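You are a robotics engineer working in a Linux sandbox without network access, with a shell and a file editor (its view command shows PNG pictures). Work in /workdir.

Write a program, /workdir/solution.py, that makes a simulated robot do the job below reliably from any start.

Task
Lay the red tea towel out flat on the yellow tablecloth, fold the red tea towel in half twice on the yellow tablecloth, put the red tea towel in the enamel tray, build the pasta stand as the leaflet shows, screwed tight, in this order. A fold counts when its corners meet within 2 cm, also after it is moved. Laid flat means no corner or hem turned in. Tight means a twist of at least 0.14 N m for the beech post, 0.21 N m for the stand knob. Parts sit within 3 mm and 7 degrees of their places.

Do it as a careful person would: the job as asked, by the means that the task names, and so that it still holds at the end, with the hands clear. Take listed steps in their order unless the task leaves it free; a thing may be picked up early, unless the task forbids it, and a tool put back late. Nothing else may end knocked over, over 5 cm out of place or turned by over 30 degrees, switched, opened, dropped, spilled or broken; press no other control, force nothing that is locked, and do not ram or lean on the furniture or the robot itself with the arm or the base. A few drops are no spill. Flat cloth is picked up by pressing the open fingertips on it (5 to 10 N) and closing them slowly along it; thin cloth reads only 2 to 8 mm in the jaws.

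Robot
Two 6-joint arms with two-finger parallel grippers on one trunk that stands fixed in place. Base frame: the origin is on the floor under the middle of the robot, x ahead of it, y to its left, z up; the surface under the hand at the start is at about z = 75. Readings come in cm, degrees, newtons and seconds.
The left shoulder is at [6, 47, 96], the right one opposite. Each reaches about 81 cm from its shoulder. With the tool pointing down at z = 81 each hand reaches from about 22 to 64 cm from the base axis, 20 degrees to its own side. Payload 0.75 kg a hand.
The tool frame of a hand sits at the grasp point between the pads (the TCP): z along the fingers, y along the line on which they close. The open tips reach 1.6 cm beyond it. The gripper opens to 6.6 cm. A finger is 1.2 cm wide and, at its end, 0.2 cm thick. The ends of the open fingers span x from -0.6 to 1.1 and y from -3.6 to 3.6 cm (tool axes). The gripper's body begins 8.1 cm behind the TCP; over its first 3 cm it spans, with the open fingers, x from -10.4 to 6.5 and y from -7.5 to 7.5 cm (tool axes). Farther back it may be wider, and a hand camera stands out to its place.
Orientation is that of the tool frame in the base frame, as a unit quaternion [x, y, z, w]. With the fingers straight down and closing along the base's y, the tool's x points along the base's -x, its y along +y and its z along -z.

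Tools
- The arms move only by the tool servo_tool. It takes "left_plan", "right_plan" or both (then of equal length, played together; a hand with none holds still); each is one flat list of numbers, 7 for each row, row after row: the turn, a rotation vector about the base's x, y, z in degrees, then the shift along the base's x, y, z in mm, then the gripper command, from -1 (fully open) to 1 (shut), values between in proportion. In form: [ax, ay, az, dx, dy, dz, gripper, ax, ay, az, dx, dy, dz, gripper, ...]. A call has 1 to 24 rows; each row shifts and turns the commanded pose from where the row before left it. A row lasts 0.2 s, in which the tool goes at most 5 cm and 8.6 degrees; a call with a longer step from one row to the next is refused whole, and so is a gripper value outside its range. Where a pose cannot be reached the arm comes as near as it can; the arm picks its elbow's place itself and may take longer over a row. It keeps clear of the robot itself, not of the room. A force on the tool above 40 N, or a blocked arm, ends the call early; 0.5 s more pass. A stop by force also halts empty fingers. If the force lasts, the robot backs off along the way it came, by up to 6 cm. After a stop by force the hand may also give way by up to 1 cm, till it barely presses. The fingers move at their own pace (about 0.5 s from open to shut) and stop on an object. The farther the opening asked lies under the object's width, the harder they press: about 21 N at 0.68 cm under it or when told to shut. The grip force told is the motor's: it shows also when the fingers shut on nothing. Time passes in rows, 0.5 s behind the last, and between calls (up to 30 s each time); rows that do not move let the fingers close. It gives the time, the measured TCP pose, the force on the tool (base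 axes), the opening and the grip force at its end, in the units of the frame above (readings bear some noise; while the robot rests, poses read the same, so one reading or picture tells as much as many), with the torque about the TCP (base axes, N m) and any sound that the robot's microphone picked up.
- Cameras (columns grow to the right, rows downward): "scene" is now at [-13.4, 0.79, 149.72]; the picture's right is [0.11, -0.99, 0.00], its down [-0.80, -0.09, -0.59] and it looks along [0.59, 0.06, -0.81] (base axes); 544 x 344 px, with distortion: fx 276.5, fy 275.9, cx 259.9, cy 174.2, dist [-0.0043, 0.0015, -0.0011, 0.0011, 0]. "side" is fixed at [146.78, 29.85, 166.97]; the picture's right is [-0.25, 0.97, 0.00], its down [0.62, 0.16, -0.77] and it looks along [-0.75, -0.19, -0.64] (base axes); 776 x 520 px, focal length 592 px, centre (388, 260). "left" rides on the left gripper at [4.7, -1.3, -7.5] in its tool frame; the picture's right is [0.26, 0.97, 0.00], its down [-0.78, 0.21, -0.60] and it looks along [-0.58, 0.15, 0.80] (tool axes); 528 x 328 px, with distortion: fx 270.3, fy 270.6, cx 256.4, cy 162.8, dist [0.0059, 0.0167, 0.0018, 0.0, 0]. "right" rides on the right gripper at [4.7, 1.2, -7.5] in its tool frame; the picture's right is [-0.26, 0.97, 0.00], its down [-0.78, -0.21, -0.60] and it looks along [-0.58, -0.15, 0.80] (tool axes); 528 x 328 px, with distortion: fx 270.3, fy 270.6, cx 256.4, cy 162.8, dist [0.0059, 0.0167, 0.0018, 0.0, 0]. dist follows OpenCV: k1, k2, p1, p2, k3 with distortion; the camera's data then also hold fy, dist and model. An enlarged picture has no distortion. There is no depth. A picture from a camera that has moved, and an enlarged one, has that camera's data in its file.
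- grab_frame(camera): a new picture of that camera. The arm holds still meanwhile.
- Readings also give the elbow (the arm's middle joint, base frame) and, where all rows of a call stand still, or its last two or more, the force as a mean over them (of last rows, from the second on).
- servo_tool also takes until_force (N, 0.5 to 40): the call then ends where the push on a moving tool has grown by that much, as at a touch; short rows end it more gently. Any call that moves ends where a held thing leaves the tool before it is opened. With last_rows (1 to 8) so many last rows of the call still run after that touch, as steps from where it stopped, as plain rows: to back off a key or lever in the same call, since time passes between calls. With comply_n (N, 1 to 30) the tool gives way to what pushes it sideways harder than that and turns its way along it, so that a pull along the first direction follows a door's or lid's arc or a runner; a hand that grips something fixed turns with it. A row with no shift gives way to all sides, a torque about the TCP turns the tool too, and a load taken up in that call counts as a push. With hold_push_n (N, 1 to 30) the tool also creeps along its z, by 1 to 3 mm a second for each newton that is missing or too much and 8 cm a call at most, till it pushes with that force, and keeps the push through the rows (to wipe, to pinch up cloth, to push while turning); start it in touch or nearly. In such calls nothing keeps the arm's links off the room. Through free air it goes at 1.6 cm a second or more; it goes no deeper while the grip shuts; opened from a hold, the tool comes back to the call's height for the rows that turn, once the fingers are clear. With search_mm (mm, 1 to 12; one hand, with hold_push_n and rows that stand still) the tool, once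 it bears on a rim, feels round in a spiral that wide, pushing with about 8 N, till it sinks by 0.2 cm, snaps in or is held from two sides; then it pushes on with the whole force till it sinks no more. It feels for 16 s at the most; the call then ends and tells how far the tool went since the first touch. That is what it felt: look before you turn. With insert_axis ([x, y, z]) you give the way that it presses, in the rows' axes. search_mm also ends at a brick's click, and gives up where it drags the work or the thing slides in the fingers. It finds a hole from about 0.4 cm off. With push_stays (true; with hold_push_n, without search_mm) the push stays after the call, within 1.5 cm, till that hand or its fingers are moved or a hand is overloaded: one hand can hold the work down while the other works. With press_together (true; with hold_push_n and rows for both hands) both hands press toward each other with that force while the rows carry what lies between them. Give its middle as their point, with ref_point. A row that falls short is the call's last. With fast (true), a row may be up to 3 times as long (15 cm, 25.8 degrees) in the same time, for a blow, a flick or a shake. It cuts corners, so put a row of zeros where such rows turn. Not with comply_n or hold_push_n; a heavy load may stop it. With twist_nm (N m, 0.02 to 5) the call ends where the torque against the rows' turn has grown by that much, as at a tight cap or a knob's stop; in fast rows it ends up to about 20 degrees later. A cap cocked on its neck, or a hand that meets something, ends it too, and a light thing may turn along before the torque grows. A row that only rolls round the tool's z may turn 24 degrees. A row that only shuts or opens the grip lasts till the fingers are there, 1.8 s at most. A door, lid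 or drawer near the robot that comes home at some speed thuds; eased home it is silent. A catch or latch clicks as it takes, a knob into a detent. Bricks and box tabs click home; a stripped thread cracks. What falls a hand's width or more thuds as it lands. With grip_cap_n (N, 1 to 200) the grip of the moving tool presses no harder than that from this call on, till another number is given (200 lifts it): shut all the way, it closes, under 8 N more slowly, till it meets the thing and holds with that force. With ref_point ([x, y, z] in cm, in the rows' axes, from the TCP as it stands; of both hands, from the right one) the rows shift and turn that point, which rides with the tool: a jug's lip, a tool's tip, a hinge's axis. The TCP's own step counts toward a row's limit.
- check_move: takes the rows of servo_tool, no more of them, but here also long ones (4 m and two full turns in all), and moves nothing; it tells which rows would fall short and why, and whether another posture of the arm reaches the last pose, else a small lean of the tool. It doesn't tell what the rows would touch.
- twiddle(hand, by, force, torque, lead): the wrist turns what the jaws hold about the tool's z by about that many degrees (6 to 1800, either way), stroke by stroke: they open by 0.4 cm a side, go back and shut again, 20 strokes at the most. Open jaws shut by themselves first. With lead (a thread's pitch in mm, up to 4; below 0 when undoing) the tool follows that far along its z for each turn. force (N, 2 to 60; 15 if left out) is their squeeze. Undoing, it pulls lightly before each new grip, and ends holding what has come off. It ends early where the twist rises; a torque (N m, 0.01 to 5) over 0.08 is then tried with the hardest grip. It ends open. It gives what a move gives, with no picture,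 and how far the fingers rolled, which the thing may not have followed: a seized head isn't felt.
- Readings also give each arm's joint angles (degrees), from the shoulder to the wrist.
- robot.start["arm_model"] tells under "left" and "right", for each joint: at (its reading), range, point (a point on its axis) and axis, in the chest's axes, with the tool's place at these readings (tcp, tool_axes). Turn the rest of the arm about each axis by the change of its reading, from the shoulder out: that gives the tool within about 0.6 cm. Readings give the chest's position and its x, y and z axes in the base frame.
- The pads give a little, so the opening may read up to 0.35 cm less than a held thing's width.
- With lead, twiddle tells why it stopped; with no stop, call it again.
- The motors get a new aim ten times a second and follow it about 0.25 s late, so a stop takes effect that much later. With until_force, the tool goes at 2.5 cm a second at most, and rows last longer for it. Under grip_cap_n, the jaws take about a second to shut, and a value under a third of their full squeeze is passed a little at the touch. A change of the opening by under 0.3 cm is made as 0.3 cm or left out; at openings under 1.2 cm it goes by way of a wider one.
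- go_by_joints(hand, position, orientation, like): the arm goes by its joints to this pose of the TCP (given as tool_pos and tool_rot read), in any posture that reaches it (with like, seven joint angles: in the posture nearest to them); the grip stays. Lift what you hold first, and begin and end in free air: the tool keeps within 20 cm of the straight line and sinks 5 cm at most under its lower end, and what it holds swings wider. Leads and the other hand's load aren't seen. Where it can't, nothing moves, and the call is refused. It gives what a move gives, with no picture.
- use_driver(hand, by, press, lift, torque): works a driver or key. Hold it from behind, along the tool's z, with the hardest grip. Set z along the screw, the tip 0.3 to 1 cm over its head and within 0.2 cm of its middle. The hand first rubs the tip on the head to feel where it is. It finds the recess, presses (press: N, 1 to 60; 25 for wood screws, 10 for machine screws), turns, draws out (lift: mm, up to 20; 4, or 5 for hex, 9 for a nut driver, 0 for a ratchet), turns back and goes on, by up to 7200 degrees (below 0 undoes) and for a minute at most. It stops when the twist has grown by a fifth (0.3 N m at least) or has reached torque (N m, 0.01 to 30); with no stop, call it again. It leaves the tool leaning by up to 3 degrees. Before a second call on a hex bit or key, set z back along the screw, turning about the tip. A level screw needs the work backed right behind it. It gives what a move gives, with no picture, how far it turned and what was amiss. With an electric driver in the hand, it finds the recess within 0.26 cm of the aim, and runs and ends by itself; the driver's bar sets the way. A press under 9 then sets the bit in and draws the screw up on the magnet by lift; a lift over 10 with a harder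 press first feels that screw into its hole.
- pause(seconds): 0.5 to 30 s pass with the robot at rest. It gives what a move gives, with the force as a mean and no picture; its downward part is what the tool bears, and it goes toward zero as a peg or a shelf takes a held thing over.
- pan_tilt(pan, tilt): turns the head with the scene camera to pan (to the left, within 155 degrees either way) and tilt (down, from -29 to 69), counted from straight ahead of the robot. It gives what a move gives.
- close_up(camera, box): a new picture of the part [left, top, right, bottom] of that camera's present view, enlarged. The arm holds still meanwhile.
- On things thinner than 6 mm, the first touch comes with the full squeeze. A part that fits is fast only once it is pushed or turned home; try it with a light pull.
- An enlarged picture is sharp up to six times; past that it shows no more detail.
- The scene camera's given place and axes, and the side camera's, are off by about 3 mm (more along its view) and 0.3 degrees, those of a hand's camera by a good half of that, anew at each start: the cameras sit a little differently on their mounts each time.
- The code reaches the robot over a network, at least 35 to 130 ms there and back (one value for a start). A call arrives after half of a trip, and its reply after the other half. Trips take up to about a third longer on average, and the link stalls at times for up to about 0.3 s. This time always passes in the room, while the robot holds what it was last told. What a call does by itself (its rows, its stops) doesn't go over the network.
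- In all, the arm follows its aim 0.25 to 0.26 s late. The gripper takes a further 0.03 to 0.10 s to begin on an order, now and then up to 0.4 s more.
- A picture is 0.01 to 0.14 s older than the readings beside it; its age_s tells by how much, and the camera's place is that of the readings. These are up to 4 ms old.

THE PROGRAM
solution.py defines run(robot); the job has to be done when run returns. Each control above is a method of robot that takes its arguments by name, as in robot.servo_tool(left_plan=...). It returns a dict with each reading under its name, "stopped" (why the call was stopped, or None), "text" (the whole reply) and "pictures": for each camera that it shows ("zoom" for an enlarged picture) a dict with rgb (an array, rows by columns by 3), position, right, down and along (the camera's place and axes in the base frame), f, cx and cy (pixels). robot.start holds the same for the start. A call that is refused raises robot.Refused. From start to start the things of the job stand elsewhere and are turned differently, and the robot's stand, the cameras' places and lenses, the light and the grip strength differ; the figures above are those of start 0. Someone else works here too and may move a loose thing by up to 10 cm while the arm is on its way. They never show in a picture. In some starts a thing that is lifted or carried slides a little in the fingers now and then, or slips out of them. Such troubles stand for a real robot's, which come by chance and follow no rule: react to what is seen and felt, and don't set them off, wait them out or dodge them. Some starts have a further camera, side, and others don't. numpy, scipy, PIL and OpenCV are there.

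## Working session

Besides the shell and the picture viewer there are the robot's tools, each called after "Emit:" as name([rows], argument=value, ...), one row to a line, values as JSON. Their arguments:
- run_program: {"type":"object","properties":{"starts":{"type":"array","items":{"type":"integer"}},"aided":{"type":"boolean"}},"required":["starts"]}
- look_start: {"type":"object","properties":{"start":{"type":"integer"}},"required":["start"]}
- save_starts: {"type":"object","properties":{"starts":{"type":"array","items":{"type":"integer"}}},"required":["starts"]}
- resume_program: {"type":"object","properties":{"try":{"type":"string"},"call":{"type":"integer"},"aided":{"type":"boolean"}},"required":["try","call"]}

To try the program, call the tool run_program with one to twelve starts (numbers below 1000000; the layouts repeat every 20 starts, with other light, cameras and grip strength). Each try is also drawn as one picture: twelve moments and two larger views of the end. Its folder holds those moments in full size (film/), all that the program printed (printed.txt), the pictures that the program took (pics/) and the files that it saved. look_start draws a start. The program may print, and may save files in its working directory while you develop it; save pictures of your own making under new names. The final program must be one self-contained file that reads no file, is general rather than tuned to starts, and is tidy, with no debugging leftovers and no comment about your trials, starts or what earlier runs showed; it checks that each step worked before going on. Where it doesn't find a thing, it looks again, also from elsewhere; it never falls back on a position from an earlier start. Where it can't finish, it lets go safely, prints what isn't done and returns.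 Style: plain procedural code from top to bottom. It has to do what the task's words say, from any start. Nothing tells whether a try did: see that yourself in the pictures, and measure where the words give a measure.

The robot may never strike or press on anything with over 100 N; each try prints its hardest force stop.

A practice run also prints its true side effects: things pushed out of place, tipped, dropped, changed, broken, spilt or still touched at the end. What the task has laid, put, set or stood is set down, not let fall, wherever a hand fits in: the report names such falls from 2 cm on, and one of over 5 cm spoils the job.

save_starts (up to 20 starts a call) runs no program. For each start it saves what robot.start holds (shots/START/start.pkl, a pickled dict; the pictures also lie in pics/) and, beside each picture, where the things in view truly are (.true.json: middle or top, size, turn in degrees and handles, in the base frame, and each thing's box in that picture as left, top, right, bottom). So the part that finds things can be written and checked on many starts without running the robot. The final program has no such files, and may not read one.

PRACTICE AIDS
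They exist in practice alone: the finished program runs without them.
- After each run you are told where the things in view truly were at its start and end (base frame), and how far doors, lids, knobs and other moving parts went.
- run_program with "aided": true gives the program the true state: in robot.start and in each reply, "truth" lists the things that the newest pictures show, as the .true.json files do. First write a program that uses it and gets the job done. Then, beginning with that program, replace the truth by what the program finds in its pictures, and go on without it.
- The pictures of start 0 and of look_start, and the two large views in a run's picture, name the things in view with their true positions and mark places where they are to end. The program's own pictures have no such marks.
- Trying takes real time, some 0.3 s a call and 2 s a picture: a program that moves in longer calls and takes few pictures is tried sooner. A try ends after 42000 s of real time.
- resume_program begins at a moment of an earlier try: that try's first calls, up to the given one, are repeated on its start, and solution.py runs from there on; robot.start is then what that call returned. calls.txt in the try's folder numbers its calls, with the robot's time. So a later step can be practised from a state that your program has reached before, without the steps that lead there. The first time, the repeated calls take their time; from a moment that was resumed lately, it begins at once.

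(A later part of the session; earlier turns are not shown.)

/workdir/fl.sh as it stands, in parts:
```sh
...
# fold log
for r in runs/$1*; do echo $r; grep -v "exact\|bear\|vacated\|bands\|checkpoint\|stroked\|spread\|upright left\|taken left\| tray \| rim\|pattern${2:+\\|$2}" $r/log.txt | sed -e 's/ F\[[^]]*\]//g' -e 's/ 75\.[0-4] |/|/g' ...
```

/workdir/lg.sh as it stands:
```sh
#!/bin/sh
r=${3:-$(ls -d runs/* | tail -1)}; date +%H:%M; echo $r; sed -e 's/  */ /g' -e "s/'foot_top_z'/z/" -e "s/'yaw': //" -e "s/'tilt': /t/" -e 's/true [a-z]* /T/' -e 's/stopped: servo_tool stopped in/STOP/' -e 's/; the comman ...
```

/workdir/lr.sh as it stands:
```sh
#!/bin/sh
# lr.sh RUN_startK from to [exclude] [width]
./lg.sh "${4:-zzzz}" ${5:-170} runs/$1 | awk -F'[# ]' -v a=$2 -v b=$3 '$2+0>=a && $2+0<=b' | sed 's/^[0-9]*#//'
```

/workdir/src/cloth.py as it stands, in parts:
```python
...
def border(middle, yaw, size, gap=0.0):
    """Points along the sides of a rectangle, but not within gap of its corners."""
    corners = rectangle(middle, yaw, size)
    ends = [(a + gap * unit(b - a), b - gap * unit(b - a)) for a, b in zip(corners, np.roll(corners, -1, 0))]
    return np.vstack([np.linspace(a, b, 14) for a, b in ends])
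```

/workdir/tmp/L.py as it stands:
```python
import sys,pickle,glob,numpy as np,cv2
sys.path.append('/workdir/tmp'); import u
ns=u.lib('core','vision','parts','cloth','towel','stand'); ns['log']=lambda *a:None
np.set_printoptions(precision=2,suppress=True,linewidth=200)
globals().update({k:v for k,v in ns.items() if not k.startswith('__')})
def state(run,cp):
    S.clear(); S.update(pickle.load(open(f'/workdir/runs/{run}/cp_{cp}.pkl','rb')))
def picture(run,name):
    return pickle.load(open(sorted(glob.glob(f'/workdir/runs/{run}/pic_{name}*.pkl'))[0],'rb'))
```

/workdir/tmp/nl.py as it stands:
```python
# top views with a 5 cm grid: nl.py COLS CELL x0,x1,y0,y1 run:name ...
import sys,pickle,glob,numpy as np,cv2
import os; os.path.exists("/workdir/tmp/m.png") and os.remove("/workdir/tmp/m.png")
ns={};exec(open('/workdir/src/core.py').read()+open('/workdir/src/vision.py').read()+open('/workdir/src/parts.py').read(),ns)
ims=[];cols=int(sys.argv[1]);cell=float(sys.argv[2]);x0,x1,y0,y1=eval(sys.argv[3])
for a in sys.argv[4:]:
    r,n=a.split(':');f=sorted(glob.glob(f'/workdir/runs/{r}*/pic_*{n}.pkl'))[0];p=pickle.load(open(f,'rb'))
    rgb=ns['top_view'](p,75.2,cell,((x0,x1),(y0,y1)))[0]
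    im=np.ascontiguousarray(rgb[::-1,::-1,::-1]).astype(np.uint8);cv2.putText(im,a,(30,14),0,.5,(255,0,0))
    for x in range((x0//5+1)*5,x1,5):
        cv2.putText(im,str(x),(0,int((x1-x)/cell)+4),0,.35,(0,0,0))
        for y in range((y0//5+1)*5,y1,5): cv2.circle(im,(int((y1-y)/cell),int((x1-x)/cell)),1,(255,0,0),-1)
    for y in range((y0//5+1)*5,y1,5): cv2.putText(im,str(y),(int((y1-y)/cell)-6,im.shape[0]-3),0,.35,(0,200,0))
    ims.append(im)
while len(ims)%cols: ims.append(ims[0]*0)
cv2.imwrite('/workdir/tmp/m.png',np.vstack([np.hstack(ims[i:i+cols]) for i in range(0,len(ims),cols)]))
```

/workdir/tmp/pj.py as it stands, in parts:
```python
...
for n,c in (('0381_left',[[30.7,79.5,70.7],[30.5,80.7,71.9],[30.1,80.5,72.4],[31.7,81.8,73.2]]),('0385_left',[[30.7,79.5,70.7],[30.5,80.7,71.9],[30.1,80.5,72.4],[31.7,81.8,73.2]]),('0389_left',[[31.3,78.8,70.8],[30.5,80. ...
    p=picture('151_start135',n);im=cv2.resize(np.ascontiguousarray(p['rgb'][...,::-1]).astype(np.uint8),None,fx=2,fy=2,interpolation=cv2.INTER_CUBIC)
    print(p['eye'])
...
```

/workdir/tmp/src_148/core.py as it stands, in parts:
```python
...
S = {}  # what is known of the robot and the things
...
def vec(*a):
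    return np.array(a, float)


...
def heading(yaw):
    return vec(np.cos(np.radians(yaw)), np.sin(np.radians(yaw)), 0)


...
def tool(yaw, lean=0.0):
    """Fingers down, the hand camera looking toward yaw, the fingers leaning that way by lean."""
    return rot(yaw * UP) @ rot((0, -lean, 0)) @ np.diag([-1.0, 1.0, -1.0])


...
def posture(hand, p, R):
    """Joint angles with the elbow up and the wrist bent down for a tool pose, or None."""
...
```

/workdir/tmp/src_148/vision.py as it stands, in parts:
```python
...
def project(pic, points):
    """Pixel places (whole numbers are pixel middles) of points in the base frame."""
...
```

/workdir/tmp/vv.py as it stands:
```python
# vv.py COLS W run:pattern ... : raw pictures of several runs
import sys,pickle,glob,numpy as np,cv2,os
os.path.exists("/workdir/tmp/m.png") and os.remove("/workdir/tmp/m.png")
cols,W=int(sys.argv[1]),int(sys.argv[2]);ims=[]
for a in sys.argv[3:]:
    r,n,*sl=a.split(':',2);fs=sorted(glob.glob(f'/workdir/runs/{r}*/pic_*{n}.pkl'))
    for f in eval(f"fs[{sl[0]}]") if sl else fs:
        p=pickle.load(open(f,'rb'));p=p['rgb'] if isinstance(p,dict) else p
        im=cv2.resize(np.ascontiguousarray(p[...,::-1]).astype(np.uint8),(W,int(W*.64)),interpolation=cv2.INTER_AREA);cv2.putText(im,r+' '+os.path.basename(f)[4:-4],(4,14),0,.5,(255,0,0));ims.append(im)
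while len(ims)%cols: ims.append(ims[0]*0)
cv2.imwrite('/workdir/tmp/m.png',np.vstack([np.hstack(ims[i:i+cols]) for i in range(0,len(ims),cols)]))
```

```bash
cd /workdir; for s in 140 141 142 144 146 147 170 171; do echo "== $s"; grep -E "overhang|\] round|\] hangs|\] in [0-9]|clamped" runs/152_start$s/log.txt | sed -e 's/ right \[.*//' -e 's/^\[[0-9]*#\([0-9]*\) [0-9]*\]/\1/' -e 's/  */ /g' -e 's/open .*//' | head -9 | tail -n +2 | cut -c1-130; done
```

```text
== 140
314 overhang 76.5 tip [31.07 81.14 75. ] yaw 51.62 [-0.48 0.16 0. ]
322 round 32.5 79.8 72.9 | 32.5 80.0 74.2 | 30.9 80.0 74.4 | 32.4 80.5 75.4 | 
323 clamped left [33.3 77.1 74.2] t-52.28 o1.67 F[-4. 4.6 0.7]
328 hangs 32.6 72.0 102.0 | 32.6 71.8 101.9 | 31.0 71.3 102.2 | 32.3 71.5 102.1 | 
339 in 44.9 70.7 77.0 | 45.2 70.2 77.0 | 44.7 68.5 78.1 | 45.7 69.5 77.5 | 
== 141
338 overhang 77.3 tip [30.11 80.96 75. ] yaw 49.2 [0.7 0.72 0. ]
347 round 31.7 78.8 71.0 | 31.4 80.5 73.1 | 30.9 80.7 74.0 | 32.1 81.2 73.8 | 
348 clamped left [32.6 78.1 75. ] t-52.27 o0.47 F[-3.8 11.4 -4.1]
352 hangs 33.0 72.0 98.6 | 32.4 71.8 99.1 | 32.3 71.8 99.4 | 33.7 72.2 99.0 | 
363 in 44.2 68.2 76.4 | 44.4 67.3 77.5 | 44.0 67.2 77.7 | 45.1 67.5 79.3 | 
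== 142
320 overhang 77.1 tip [29.39 81.61 75. ] yaw 63.22 [ 0.53 -0.58 0. ]
326 round 30.3 79.8 72.0 | 30.1 80.3 73.4 | 30.1 80.5 73.5 | 31.1 80.8 73.5 | 
327 clamped left [31.5 77.9 75.2] t-55.47 o1.3 F[0.6 2.1 0.2]
329 hangs 30.6 72.8 100.7 | 30.0 73.0 101.3 | 29.9 72.8 101.7 | 30.9 73.3 101.9 | 
340 in 46.2 71.8 76.1 | 46.3 71.0 76.0 | 46.2 70.5 76.1 | 46.8 71.2 76.1 | 
== 144
360 overhang 76.9 tip [31.07 79.97 75. ] yaw 50.64 [0.81 1.32 0. ]
368 round 32.2 79.8 73.2 | 32.0 79.8 74.0 | 31.4 80.3 74.0 | 34.6 78.3 76.5 | 
369 clamped left [33.1 77.7 74.7] t-52.16 o0.76 F[ 0.5 3.8 -1.4]
373 hangs 32.3 72.2 100.8 | 31.9 72.0 100.8 | 31.4 72.0 101.6 | 33.0 71.0 99.1 | 
384 in 46.6 70.7 75.7 | 46.7 70.0 75.8 | 46.0 70.0 75.9 | 49.1 69.5 77.6 | 
== 146
370 overhang 72.3 tip [27.74 77.13 75. ] yaw 69.81 [ 1.18 -0.27 0. ]
377 round 31.0 75.0 73.1 | 31.3 75.2 73.7 | 28.0 75.0 74.0 | 30.3 76.0 74.4 | 
378 clamped left [29.6 72.7 74.4] t-55.55 o3.1 F[-1.1 -0.8 7.7]
382 hangs 31.3 75.0 72.9 | 30.0 76.5 74.9 | 30.2 67.2 99.9 | 35.2 66.5 75.9 | 
393 in 36.0 66.8 76.2 | 62.1 63.1 75.5 | 50.6 64.8 76.4 | 37.0 47.6 75.5 | 
== 147
319 overhang 77.9 tip [29.47 81.83 75. ] yaw 52.75 [1.2 0.47 0. ]
324 round 30.6 79.7 71.5 | 30.4 80.5 73.1 | 29.7 80.2 73.4 | 30.7 80.7 73.6 | 
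325 clamped left [31.6 79.2 75.2] t-55.31 o0.79 F[-0.1 0.5 1.1]
327 hangs 30.6 71.8 99.5 | 30.3 72.2 100.9 | 29.9 72.0 100.8 | 31.2 72.0 100.9 | 
335 in 46.1 70.2 76.5 | 46.3 70.0 76.5 | 46.2 69.3 76.6 | 47.0 70.2 76.5 | 
== 170
279 overhang 71.7 tip [29.21 76.96 75. ] yaw 63.24 [ 0.18 -0.55 0. ]
286 round 30.3 75.0 72.8 | 30.5 75.5 73.0 | 29.8 75.0 73.4 | 31.0 75.8 74.2 | 
287 clamped left [31.2 72.4 74.2] t-52.13 o2.21 F[-1. -0.8 4.9]
292 hangs 31.2 67.3 101.4 | 30.3 67.5 102.4 | 29.4 67.3 102.5 | 30.4 67.3 102.8 | 
303 in 46.2 66.5 75.6 | 46.1 66.2 75.7 | 45.6 65.2 75.8 | 46.6 66.0 76.2 | 
== 171
304 overhang 76.5 tip [24.08 76.57 75. ] yaw 64.54 [6.05 4.22 0. ]
313 overhang 76.5 tip [26.25 79.18 75. ] yaw 109.94 [ 0.28 -0.79 0. ]
321 overhang 76.5 tip [27.9 79.68 75. ] yaw 104.59 [-1.05 -0.86 0. ]
330 round 40.5 78.2 69.0 | 40.8 79.5 69.6 | 39.1 80.8 69.7 | 40.5 80.2 70.3 | 
337 overhang 76.5 tip [25.82 78.98 75. ] yaw 110.94 [ 0.66 -0.67 0. ]
345 overhang 76.5 tip [26.21 79.21 75. ] yaw 109.71 [ 0.33 -0.79 0. ]
353 overhang 76.5 tip [25.89 79.1 75. ] yaw 110.84 [ 0.6 -0.78 0. ]
361 overhang 76.5 tip [27.73 79.73 75. ] yaw 104.76 [-0.9 -0.92 0. ]
```

```bash
cd /workdir; for s in 140 141 142 144 146 147 170 171; do echo "== $s"; awk '/checkpoint even2/{exit} /OVERLAP 2|ERR (drawn|released)/{print}' runs/152_start$s/log.txt | sed -e 's/^\[[0-9]*#\([0-9]*\) [0-9]*\]/\1/' -e 's/  */ /g' -e 's/OVERLAP 2 //' | tail -n +3 | awk 'NR!=3' | cut -c1-130; done; python3 tmp/vv.py 4 400 152_start140:0297_left 152_start141:0321_left 152_start142:0302_left 152_start144:0343_left 152_start146:0353_left 152_start147:0301_left 152_start170:0262_left 152_start171:0287_left 152_start171:0304_left 152_start147:0319_left 152_start144:03[12][0-9]_scene:0:2
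```

```text
== 140
258 ERR drawn W1.8 01:0.4(-0.2,0.1,-0.3) 32:1.8(-0.3,1.6,-0.8)
264 ERR released W2.7 01:0.4(-0.3,0.1,-0.2) 03:2.5(-1.1,0.4,-2.2) 02:1.5(0.9,1.1,-0.6)
286 short 1.4 over 0.5 in [1.2 1.5 0.7 2.2] side [-0.2 -0.1 1. -0.5] z [0.1 0.3 0.7 1.6] W2.4
297 short 0.4 over 0.1 in [1. 1.3 0.2 1.2] side [-0.8 -0.7 0.6 -0.6] z [0.1 0.3 0.4 2. ] W2.2
== 141
282 ERR drawn W1.4 01:0.6(0.0,0.6,-0.2) 32:1.4(0.0,1.3,-0.5)
288 ERR released W2.0 01:0.5(0.0,0.5,-0.2) 03:1.9(-1.2,0.0,-1.5) 02:1.2(0.4,0.9,-0.7)
310 short 1.4 over 0.5 in [0.9 0.9 0.7 2.1] side [ 0.2 0.7 1.1 -0.6] z [0.1 0.3 0.7 0.9] W2.3
321 short 0.5 over 0.1 in [0.7 0.8 0.4 0.8] side [-0.3 0.1 0.7 -0.5] z [0.1 0.3 0.6 0.6] W1.2
== 142
260 ERR drawn W1.4 01:0.6(-0.1,0.6,0.2) 32:1.4(-0.4,1.1,-0.7)
268 ERR released W1.8 01:0.6(-0.2,0.6,0.1) 03:1.7(-1.5,-0.3,-0.8) 02:0.6(0.0,0.5,-0.3)
291 short 1.3 over 0.2 in [0.3 0.5 0.3 1.7] side [ 0.8 1.4 1.2 -0.1] z [0.7 0.7 0.9 0.6] W1.9
302 short 0.4 over -0.2 in [0.1 0.2 0. 0.6] side [0.5 1. 0.9 0.1] z [0.6 0.6 0.8 0.7] W1.0
== 144
301 ERR drawn W3.6 01:0.6(0.0,0.6,0.0) 32:3.6(1.2,0.4,-3.4)
310 ERR released W4.3 01:0.6(-0.1,0.6,-0.2) 03:3.4(-2.8,0.6,-1.9) 02:1.4(1.2,0.6,-0.3)
332 short 1.0 over 0.6 in [ 0.4 0.6 -0.3 3. ] side [ 0. 0.4 0.4 -0.4] z [0.2 0.3 0.6 2.3] W3.8
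343 short 0.5 over 0.2 in [ 0.4 0.5 -0.4 2.2] side [-0.4 -0. -0.1 -0.6] z [0.1 0.3 0.5 2.2] W3.1
== 146
304 ERR released W3.8 01:0.6(-0.6,-0.1,0.2) 03:2.0(-1.8,-0.4,-0.7) 02:1.9(1.7,0.9,-0.3)
316 short 2.0 over 1.0 in [1.8 2.4 0.5 3. ] side [ 0.3 -0. 1.3 -0.5] z [1. 0.8 1.4 1.3] W3.1
339 short 1.8 over 1.2 in [1.9 2.5 0.1 2.4] side [ 0.2 -0. 1.5 -0.5] z [0.7 0.6 0.6 1.4] W3.2
353 short 0.9 over 0.6 in [ 2. 2.4 -0.1 1.6] side [ 0.6 -0.1 1.6 -0.1] z [1.3 1. 0.1 2.5] W3.4
== 147
262 ERR drawn W1.7 01:0.5(0.0,0.5,0.2) 32:1.7(-0.2,1.5,-0.7)
268 ERR released W1.7 01:0.7(-0.2,0.6,0.2) 03:1.2(-1.1,0.2,-0.4) 02:1.0(0.4,0.9,-0.1)
290 short 1.5 over 0.3 in [0.7 0.9 0.6 2. ] side [1.1 1.5 2.1 0.6] z [0.8 0.7 0.9 0.7] W2.1
301 short 0.3 over -0.3 in [0.4 0.5 0.2 0.7] side [0.4 0.8 1.5 0.6] z [0.6 0.6 0.7 0.9] W1.1
== 170
227 ERR released W1.4 01:0.9(0.2,-0.9,-0.2) 03:0.7(-0.4,-0.2,-0.6) 02:1.1(1.0,-0.4,-0.3)
240 short 1.9 over 0.5 in [1.3 1.2 0.8 2.9] side [ 1.1 0.3 0.9 -0.3] z [0.1 0.3 0.4 0.4] W2.4
262 short 0.5 over -0.2 in [1. 0.9 0.4 1.2] side [ 0.4 -0.1 0.6 -0.3] z [0.1 0.3 0.3 0.8] W1.3
== 171
254 ERR released W2.8 01:0.6(-0.5,-0.2,-0.2) 03:2.4(-1.7,0.8,-1.5) 02:2.8(-1.1,1.5,-2.1)
267 short 1.2 over 0.3 in [0.7 1. 0.1 1.4] side [0.5 0.1 1.7 0.5] z [0.1 0.2 1.6 0.6] W2.3
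287 short 1.0 over 0.5 in [ 0.8 1.2 -0.3 0.4] side [0.4 0. 1.2 0.9] z [0.1 0.2 0.5 0.6] W1.9
```

View /workdir/tmp/m.png

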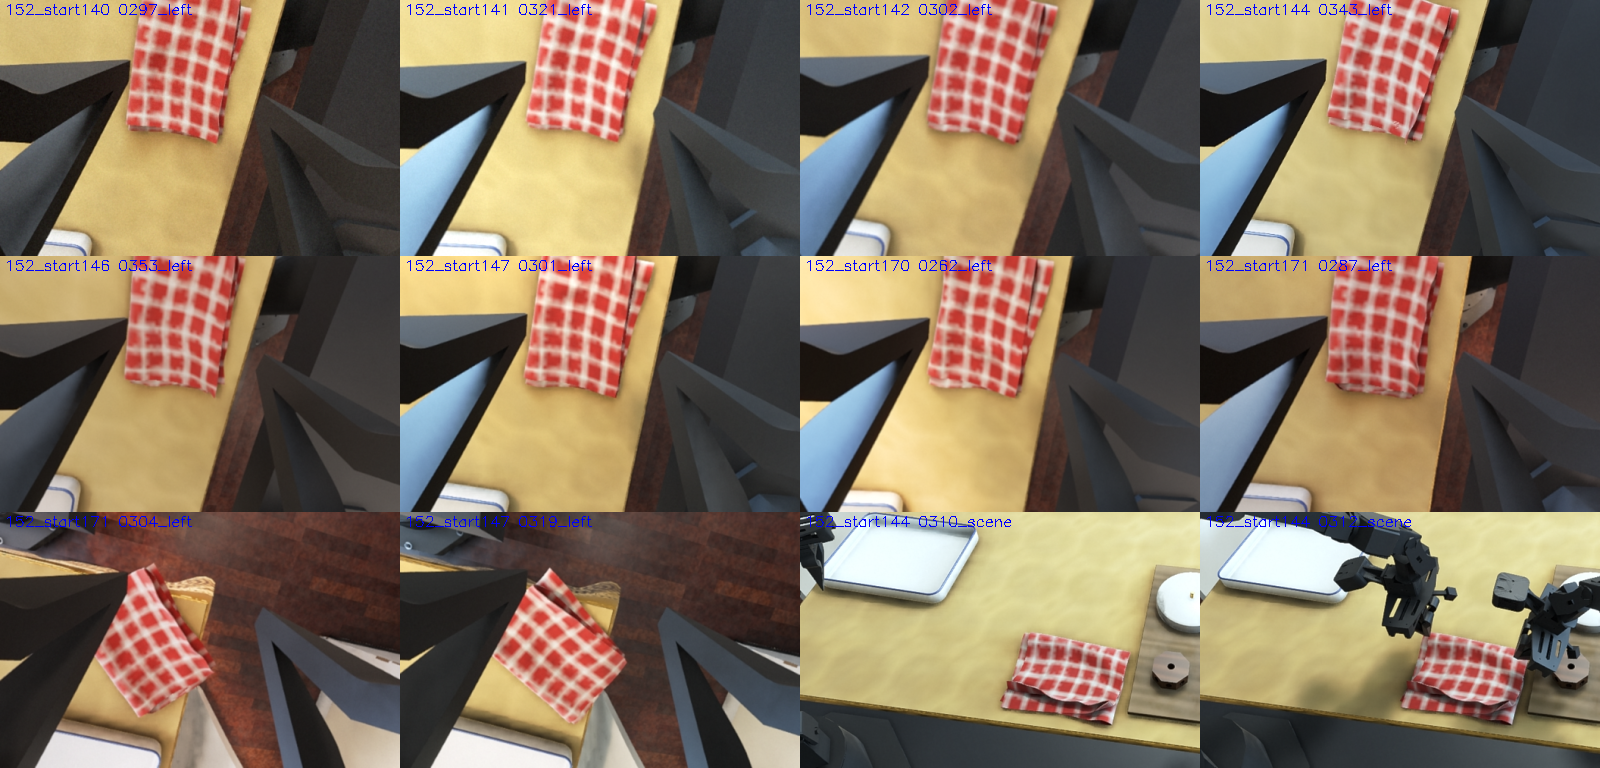

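```bash
cd /workdir; for s in 140 141 142 143 144 145 146 147 149 170 171; do echo -n "$s "; awk '/checkpoint even1/{exit} /SWING/{s=$0} /OVERLAP 1/{l=$0} /EVEN/{if(!n++)print s; print l}' runs/152_start$s/log.txt | sed -e 's/^\[[0-9]*#\([0-9]*\) [0-9]*\]//' -e 's/  */ /g' -e 's/OVERLAP 1 //' -e 's/SWING//' -e 's/edge.*excess/ex/' -e 's/along.*//' -e 's/ z .*//' -e 's/short/| /;s/over//' | tr '\n' ' '; echo; done; ./lr.sh 152_start145 355 380 "vacated|bear|exact" | cut -c1-150
```

```text
140   [13.63 13.81] ex [0.18 0.42]   |  -0.0  -0.2 in [ 0.1 -0. ] side [0.9 0.9]  |  0.1  -0.2 in [-0.5 0. ] side [-1.2 -1. ] 
141   [13.38 14.18] ex [0.2 0.24]   |  -0.1  -0.1 in [0.3 0. ] side [0.9 0.8]  |  0.1  0.2 in [-0.1 0.4] side [-0.8 -0.6] 
142   [15.42 15.17] ex [0.11 0.14]   |  0.1  0.1 in [0.7 0.8] side [0.1 0.2]  |  0.2  0.1 in [0.5 0.8] side [ 0.1 -0.2] 
143   [14.44 15.27] ex [0.24 0.11]   |  -0.0  -0.0 in [0.5 0.5] side [ 0.3 -0.1]  |  0.2  0.2 in [0.5 0.7] side [-0.1 0.2] 
144   [13.63 13.81] ex [0.58 0.09]   |  0.1  -0.5 in [ 0. -0.4] side [-0.1 0.2]  |  0.0  -0.0 in [0.1 0.2] side [0. 0.4] 
145   [11.5 11.5] ex [-1.69 -1.02]   |  -0.1  -0.1 in [1.5 0.4] side [ 1.2 -0.1]  |  1.8  0.6 in [3.2 0.1] side [0.3 2.1] 
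146   [14.26 15.26] ex [-0.21 0.58]   |  0.1  0.2 in [1.5 0.7] side [0.2 0.6]  |  0.3  -0.4 in [0.5 1.2] side [ 0.2 -0.3] 
147   [13.42 14.93] ex [0.42 0.11]   |  0.0  -0.2 in [0.9 1.1] side [0.1 0.4]  |  0.2  -0.1 in [0.6 1.4] side [ 0.1 -0.2] 
149   [13.63 13.81] ex [-0.18 0.4 ]   |  -0.1  -0.1 in [ 0. -0.3] side [0.6 0.5]  |  0.1  -0.2 in [-0.4 0.3] side [-0.6 -0.7] 
170   [13.63 13.81] ex [-0.57 0. ]   |  -0.2  -0.2 in [1.7 0.6] side [1.2 0.9]  |  0.0  -1.2 in [0.6 0.8] side [-1.1 -1.1] 
171   [13.69 15.19] ex [-0.49 0.56]   |  -0.0  0.1 in [ 1.1 -0.1] side [-0.4 0.3]  |  -0.0  -0.3 in [ 0.3 -0.2] side [0.1 0.8] 
355 exact? left [31.5 38.4 76.6] t-18.40 o0.22 F[-0.2 0. 1.] right [32. 16. 76.5] t-19.30 o0.22 F[-3.4 -10. 1.2]
355 exact? left [31.5 38.4 76.6] t-18.40 o0.22 F[-0.2 0. 1.] right [32. 16. 76.5] t-19.30 o0.22 F[-3.4 -10. 1.2]
356 SWING [11.95 12.63] edge [0.01 0.01] excess [-1.36 -1.07] along [7.01 6.2]
358 exact? left [32.8 38.4 76.5] t-19.31 o0.22 F[1. 0.6 1.2] right [32.6 16. 76.6] t-19.80 o0.22 F[0.8 2. 2.5]
358 exact? left [32.8 38.4 76.5] t-19.31 o0.22 F[1. 0.6 1.2] right [32.6 16. 76.6] t-19.80 o0.22 F[0.8 2. 2.5]
359 SWING [11.5 11.5] edge [0.02 -0.03] excess [-1.48 -1.1] along [7.62 7.56]
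361 exact? left [32.8 38.6 76.5] t-19.24 o0.22 F[0.3 0.6 1.] right [32.3 16.1 76.6] t-19.66 o0.22 F[0.3 2.5 1.5]
361 exact? left [32.8 38.6 76.5] t-19.24 o0.22 F[0.3 0.6 1.] right [32.3 16.1 76.6] t-19.66 o0.22 F[0.3 2.5 1.5]
362 SWING [11.5 11.5] edge [-0.01 -0.] excess [-1.69 -1.02] along [7.35 7.53]
362 low left [32.8 38.6 76.5] t-19.24 o0.22 F[0.3 0.6 1.] right [32.3 16.1 76.6] t-19.66 o0.22 F[0.3 2.5 1.5]
362 low 24.8 15.7 76.3 | 32.4 14.8 76.1 | 31.8 37.5 78.2 | 24.6 42.1 75.2 | open 0.46 top 79.5 
365 seen 24.9 15.7 76.3 | 29.2 15.3 77.1 | 29.2 40.8 76.4 | 23.9 42.0 75.2 | open 0.46 top 78.7 seen (25.0 14.8) (43.0 13.4) (41.6 41.8) (24.3 42.4)
365 ERR released W5.6 01:4.4(-4.3,0.3,-0.8) 32:5.6(-5.3,1.2,-1.2)
365 checkpoint released
367 vacated 0.0
369 bear left [27. 16.6 75.3] t0.04 o0.0 F[-2.6 4.6 5.2] right [27.1 -11.2 92.5] t-0.47 o3.22 F[2.6 5.2 -0.6]
370 stroked left [25.8 14.3 75.3] t-0.09 o0.0 F[-1.3 6.8 6.6] right [27.1 -11.2 92.5] t-0.47 o3.22 F[2.5 4.7 -1.1]
373 seen 23.7 13.3 76.4 | 27.9 13.2 77.0 | 28.4 38.9 76.4 | 23.1 40.2 75.2 | open 0.46 top 78.6 seen (23.8 12.4) (41.7 11.3) (40.8 39.6) (23.5 40.7)
373 ERR released W5.6 01:4.2(-4.2,0.2,-0.6) 32:5.6(-5.3,1.4,-1.2)
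373 checkpoint released
375 vacated 0.0
377 bear left [37.4 36.3 75.4] t-0.26 o0.0 F[0.2 0.8 6.8] right [38.1 13.9 75.8] t-0.22 o0.0 F[-5.2 -7.6 5.2]
377 ERR pressed W5.6 01:4.3(-4.3,0.1,-0.6) 32:5.6(-5.3,1.4,-1.2)
378 slid left [24.9 38. 75.4] t12.53 o0.0 F[8.8 -0.9 8.2] right [25.3 16.1 75.9] t13.40 o0.0 F[5.6 6.2 6.5]
378 slid 20.6 14.9 64.4 | 19.1 13.1 63.5 | 19.6 39.4 61.3 | 21.4 41.5 64.0 | open 0.23 top 76.8 
379 slid left [36.4 38.4 75.4] t0.70 o0.0 F[-4.4 0.7 5.5] right [35.4 16.2 75.8] t0.53 o0.0 F[-7. -7.7 6.4]
379 slid 20.6 15.7 74.2 | 19.3 14.2 74.7 | 20.0 40.8 73.0 | 22.1 43.0 75.2 | open 0.53 top 76.8 
380 checkpoint fold1
```

```bash
cd /workdir/tmp; cat > vp.py <<'E'
from L import *
state('152_start171','even2');p=picture('152_start171','0304_left')
fm=np.zeros((328,528),np.uint8)
cv2.fillPoly(fm,[np.array([(0,85),(168,72),(170,85),(35,328),(0,328)]),np.array([(335,130),(345,120),(528,240),(528,328),(372,328)])],1)
fm[0]=fm[-1]=fm[:,0]=fm[:,-1]=1
D=cv2.distanceTransform(1-fm,cv2.DIST_L2,3)
M=S['mount']['left'];print(M.keys(),[k for k in p if k!='rgb'])
res=[]
pts=[]
for yaw in (42,55,70):
    tip=vec(30.5,81,75);c=tip-11.9*heading(yaw+36.5);pts+=list(border(c,yaw,(19.5,15)))
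pts=np.array(pts)
for h in (30,36,40):
 for yaw in range(-30,130,10):
  for x in range(18,40,2):
   for y in range(56,68,2):
    if (75.8-y)/h<0.36: continue
    R=tool(yaw,-22);q=dict(p);q['eye']=vec(x,y,75+h);q['axes']=R@M['axes']
    u=project(q,pts).round().astype(int)
    if (u<0).any() or (u>=(528,328)).any(): continue
    d=D[u[:,1],u[:,0]].min()*h/270
    if d>1: res.append((round(float(d),1),h,yaw,x,y))
res.sort(reverse=True)
for h in (30,36,40):
  n=0
  for r in res:
    if r[1]==h:
      R=tool(r[2],-22)
      if all(posture('left',vec(r[3],r[4]+d,75+h)-R@M['eye'],R) is not None for d in (-5,0,5)):
        print(r,posture('left',vec(r[3],r[4],75+h)-R@M['eye'],R));n+=1
        if n>3:break
E
python3 vp.py
```

```text
dict_keys(['told', 'eye', 'axes', 'tries']) ['position', 'right', 'down', 'along', 'f', 'cx', 'cy', 'fy', 'dist', 'model', 'age_s', 'eye', 'axes', 'size', 'q', 'hand', 'opening', 'others', 'covers']
(1.4, 30, 20, 20, 60) [-36.65 -11.45 124.7  -10.6   87.24 -23.48]
(1.4, 30, 10, 20, 62) [-36.73  -9.93 123.16 -14.12  85.87 -32.67]
(1.2, 30, 10, 18, 62) [-39.41 -12.81 126.03 -15.    85.41 -35.09]
(3.7, 36, 20, 18, 58) [-35.91 -20.32 120.82 -10.45  99.99 -24.26]
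(3.4, 36, 20, 20, 60) [-36.66 -14.91 116.03 -10.7   99.28 -24.94]
(3.4, 36, 10, 18, 62) [-39.42 -16.28 117.3  -15.09  97.39 -37.48]
(3.2, 36, 20, 18, 60) [-39.42 -17.85 118.7  -11.69  99.2  -27.7 ]
(5.4, 40, 20, 18, 58) [-35.92 -21.17 113.84 -10.69 107.77 -25.22]
(5.2, 40, 30, 18, 56) [-35.91 -23.27 115.52  -6.84 109.05 -14.71]
(4.2, 40, 20, 22, 60) [-34.21 -12.85 106.36 -10.02 107.12 -23.34]
(4.1, 40, 20, 20, 60) [-36.67 -15.84 109.19 -10.94 107.   -25.92]
```

```bash
cd /workdir; f(){ ls runs/$1 | grep "scene" | sed 's/pic_//;s/.pkl//' | awk -v a=$2 -v b=$3 -v r=$1 '$1+0>=a && $1+0<=b {print r":"$1}'; }; A=$(f 151_start132 313 358; f 151_start133 463 516; f 151_start136 434 480; f 151_start133 538 546); echo $A | sed 's/151_start//g;s/_scene//g'; python3 tmp/nl.py 9 0.25 14,74,4,48 $A; ./lr.sh 151_start133 516 545 "vacated|bear|stroked" | cut -c1-170 | tail -5;  ./lr.sh 151_start136 498 508 "vacated|stroked" | cut -c1-170 | tail -7
```

```text
132:0314 132:0316 132:0330 132:0332 132:0349 132:0351 132:0357 132:0358 133:0464 133:0466 133:0480 133:0482 133:0506 133:0508 133:0515 133:0516 136:0435 136:0437 136:0450 136:0452 136:0470 136:0472 136:0479 136:0480
542 pressed left [29.6 37.2 75.] t-0.72 o6.58 F[0.5 0.5 9.7] right [30.3 17.9 75.6] t-0.88 o6.54 F[-4.8 -9.2 7.4]
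543 bear left [31.8 37.3 75.1] t-0.07 o1.29 F[-6.5 0.8 9.3] right [32.4 18.3 75.7] t-0.65 o1.12 F[-5.7 -7.3 7.2]
544 bear left [31.9 37.4 75.1] t0.17 o0.28 F[-2.7 -0.3 3.3] right [32.6 18.2 75.7] t-0.57 o0.28 F[-0.2 3.1 7.1]
544 pinched left [31.9 37.4 75.1] t0.17 o0.28 F[-2.7 -0.3 3.3] right [32.6 18.2 75.7] t-0.57 o0.28 F[-0.2 3.1 7.1]
544 AGAIN the right arm does not reach [32.0, 18.0, 78.0]
501 vacated 0.0
502 edge off right 0.51 79
503 edge off left 0.95 59
506 bear left [38.9 35.4 75.5] t0.25 o5.97 F[-2.2 2.3 12.4] right [38.1 12.8 75.4] t0.63 o5.97 F[-3.5 -7.1 7.8]
506 pressed left [38.9 35.4 75.5] t0.25 o5.97 F[-2.2 2.3 12.4] right [38.1 12.8 75.4] t0.63 o5.97 F[-3.5 -7.1 7.8]
507 bear left [36.8 35.5 75.5] t-0.03 o0.55 F[7.7 -0.8 9.3] right [36.2 13.1 75.4] t-0.03 o0.0 F[3.6 1.3 10.4]
507 AGAIN a hand did not get hold of the towel
```

View /workdir/tmp/m.png

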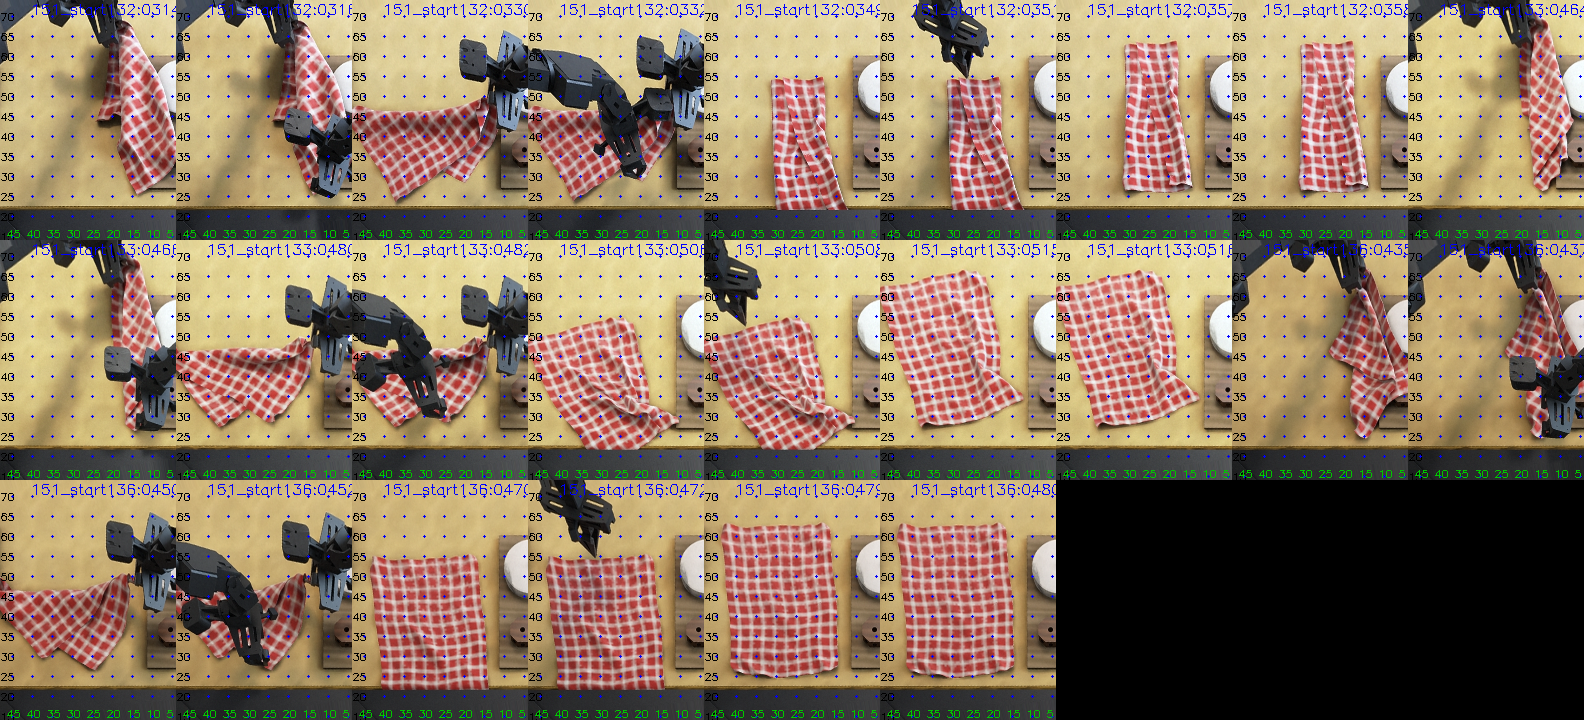

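```bash
cd /workdir; ./lr.sh 151_start132 330 346 "vacated|bear|stroked" | cut -c1-170; python3 tmp/vv.py 3 400 151_start132:diag_s 151_start133:diag_s:0:1 151_start136:diag_s
```

```text
330 seen 47.0 49.0 75.1 | 28.8 20.4 75.1 | 43.1 14.2 83.6 | 23.6 37.6 76.0 | open 0.55 top 83.6 seen (29.2 18.8) (49.4 14.4) (47.9 51.2) (23.8 36.7)
332 vacated 0.0
334 bear left [30.5 20.3 75.4] t0.43 o6.6 F[0.9 0.1 5.9] right [43.6 12.2 81.] t-19.65 o0.3 F[1.2 -0.9 -2.2]
334 pressed left [30.5 20.3 75.4] t0.43 o6.6 F[0.9 0.1 5.9] right [43.6 12.2 81.] t-19.65 o0.3 F[1.2 -0.9 -2.2]
335 bear left [32.6 21.4 74.9] t0.42 o1.21 F[-7.8 2.3 10.8] right [43.5 12.3 81.] t-19.17 o0.3 F[-1.4 -2.3 0.8]
336 bear left [32.7 21.7 75.] t0.20 o0.25 F[-2.2 1.1 3.2] right [43.6 12.5 80.6] t-19.39 o0.3 F[-0.2 -0. 1.4]
336 pinched left [32.7 21.7 75.] t0.20 o0.25 F[-2.2 1.1 3.2] right [43.6 12.5 80.6] t-19.39 o0.3 F[-0.2 -0. 1.4]
340 spread left [26.1 27.5 113.] t-0.25 o0.24 F[2.7 -5.3 3.6] right [26.5 15.1 112.5] t-13.69 o0.31 F[0.8 1.4 -2.5]
341 spread left [25.9 28.6 112.9] t-0.22 o0.24 F[3.3 -5.6 3.8] right [26.4 15.1 112.5] t-13.68 o0.31 F[-0.1 1.1 -3.8]
342 spread left [25.8 29.3 112.9] t-0.13 o0.25 F[3.8 -5.4 3.8] right [26.4 15.1 112.5] t-13.67 o0.31 F[1.1 3.1 -3.4]
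343 spread left [25.8 30.1 113.] t0.21 o0.26 F[3.2 -7.8 2.2] right [26.2 15.1 112.5] t-13.64 o0.32 F[0.2 4.3 -2.5]
345 hang left [25. 28.7 112.1] t0.18 o0.25 F[0.7 -3.6 2.8] right [25.6 13.9 112.3] t-15.16 o0.32 F[3.4 14.8 4.3]
345 hang 23.2 32.5 79.9 | 25.7 29.6 112.2 | 25.4 14.9 114.4 | 36.3 20.1 80.9 | open 0.11 top 114.4 
```

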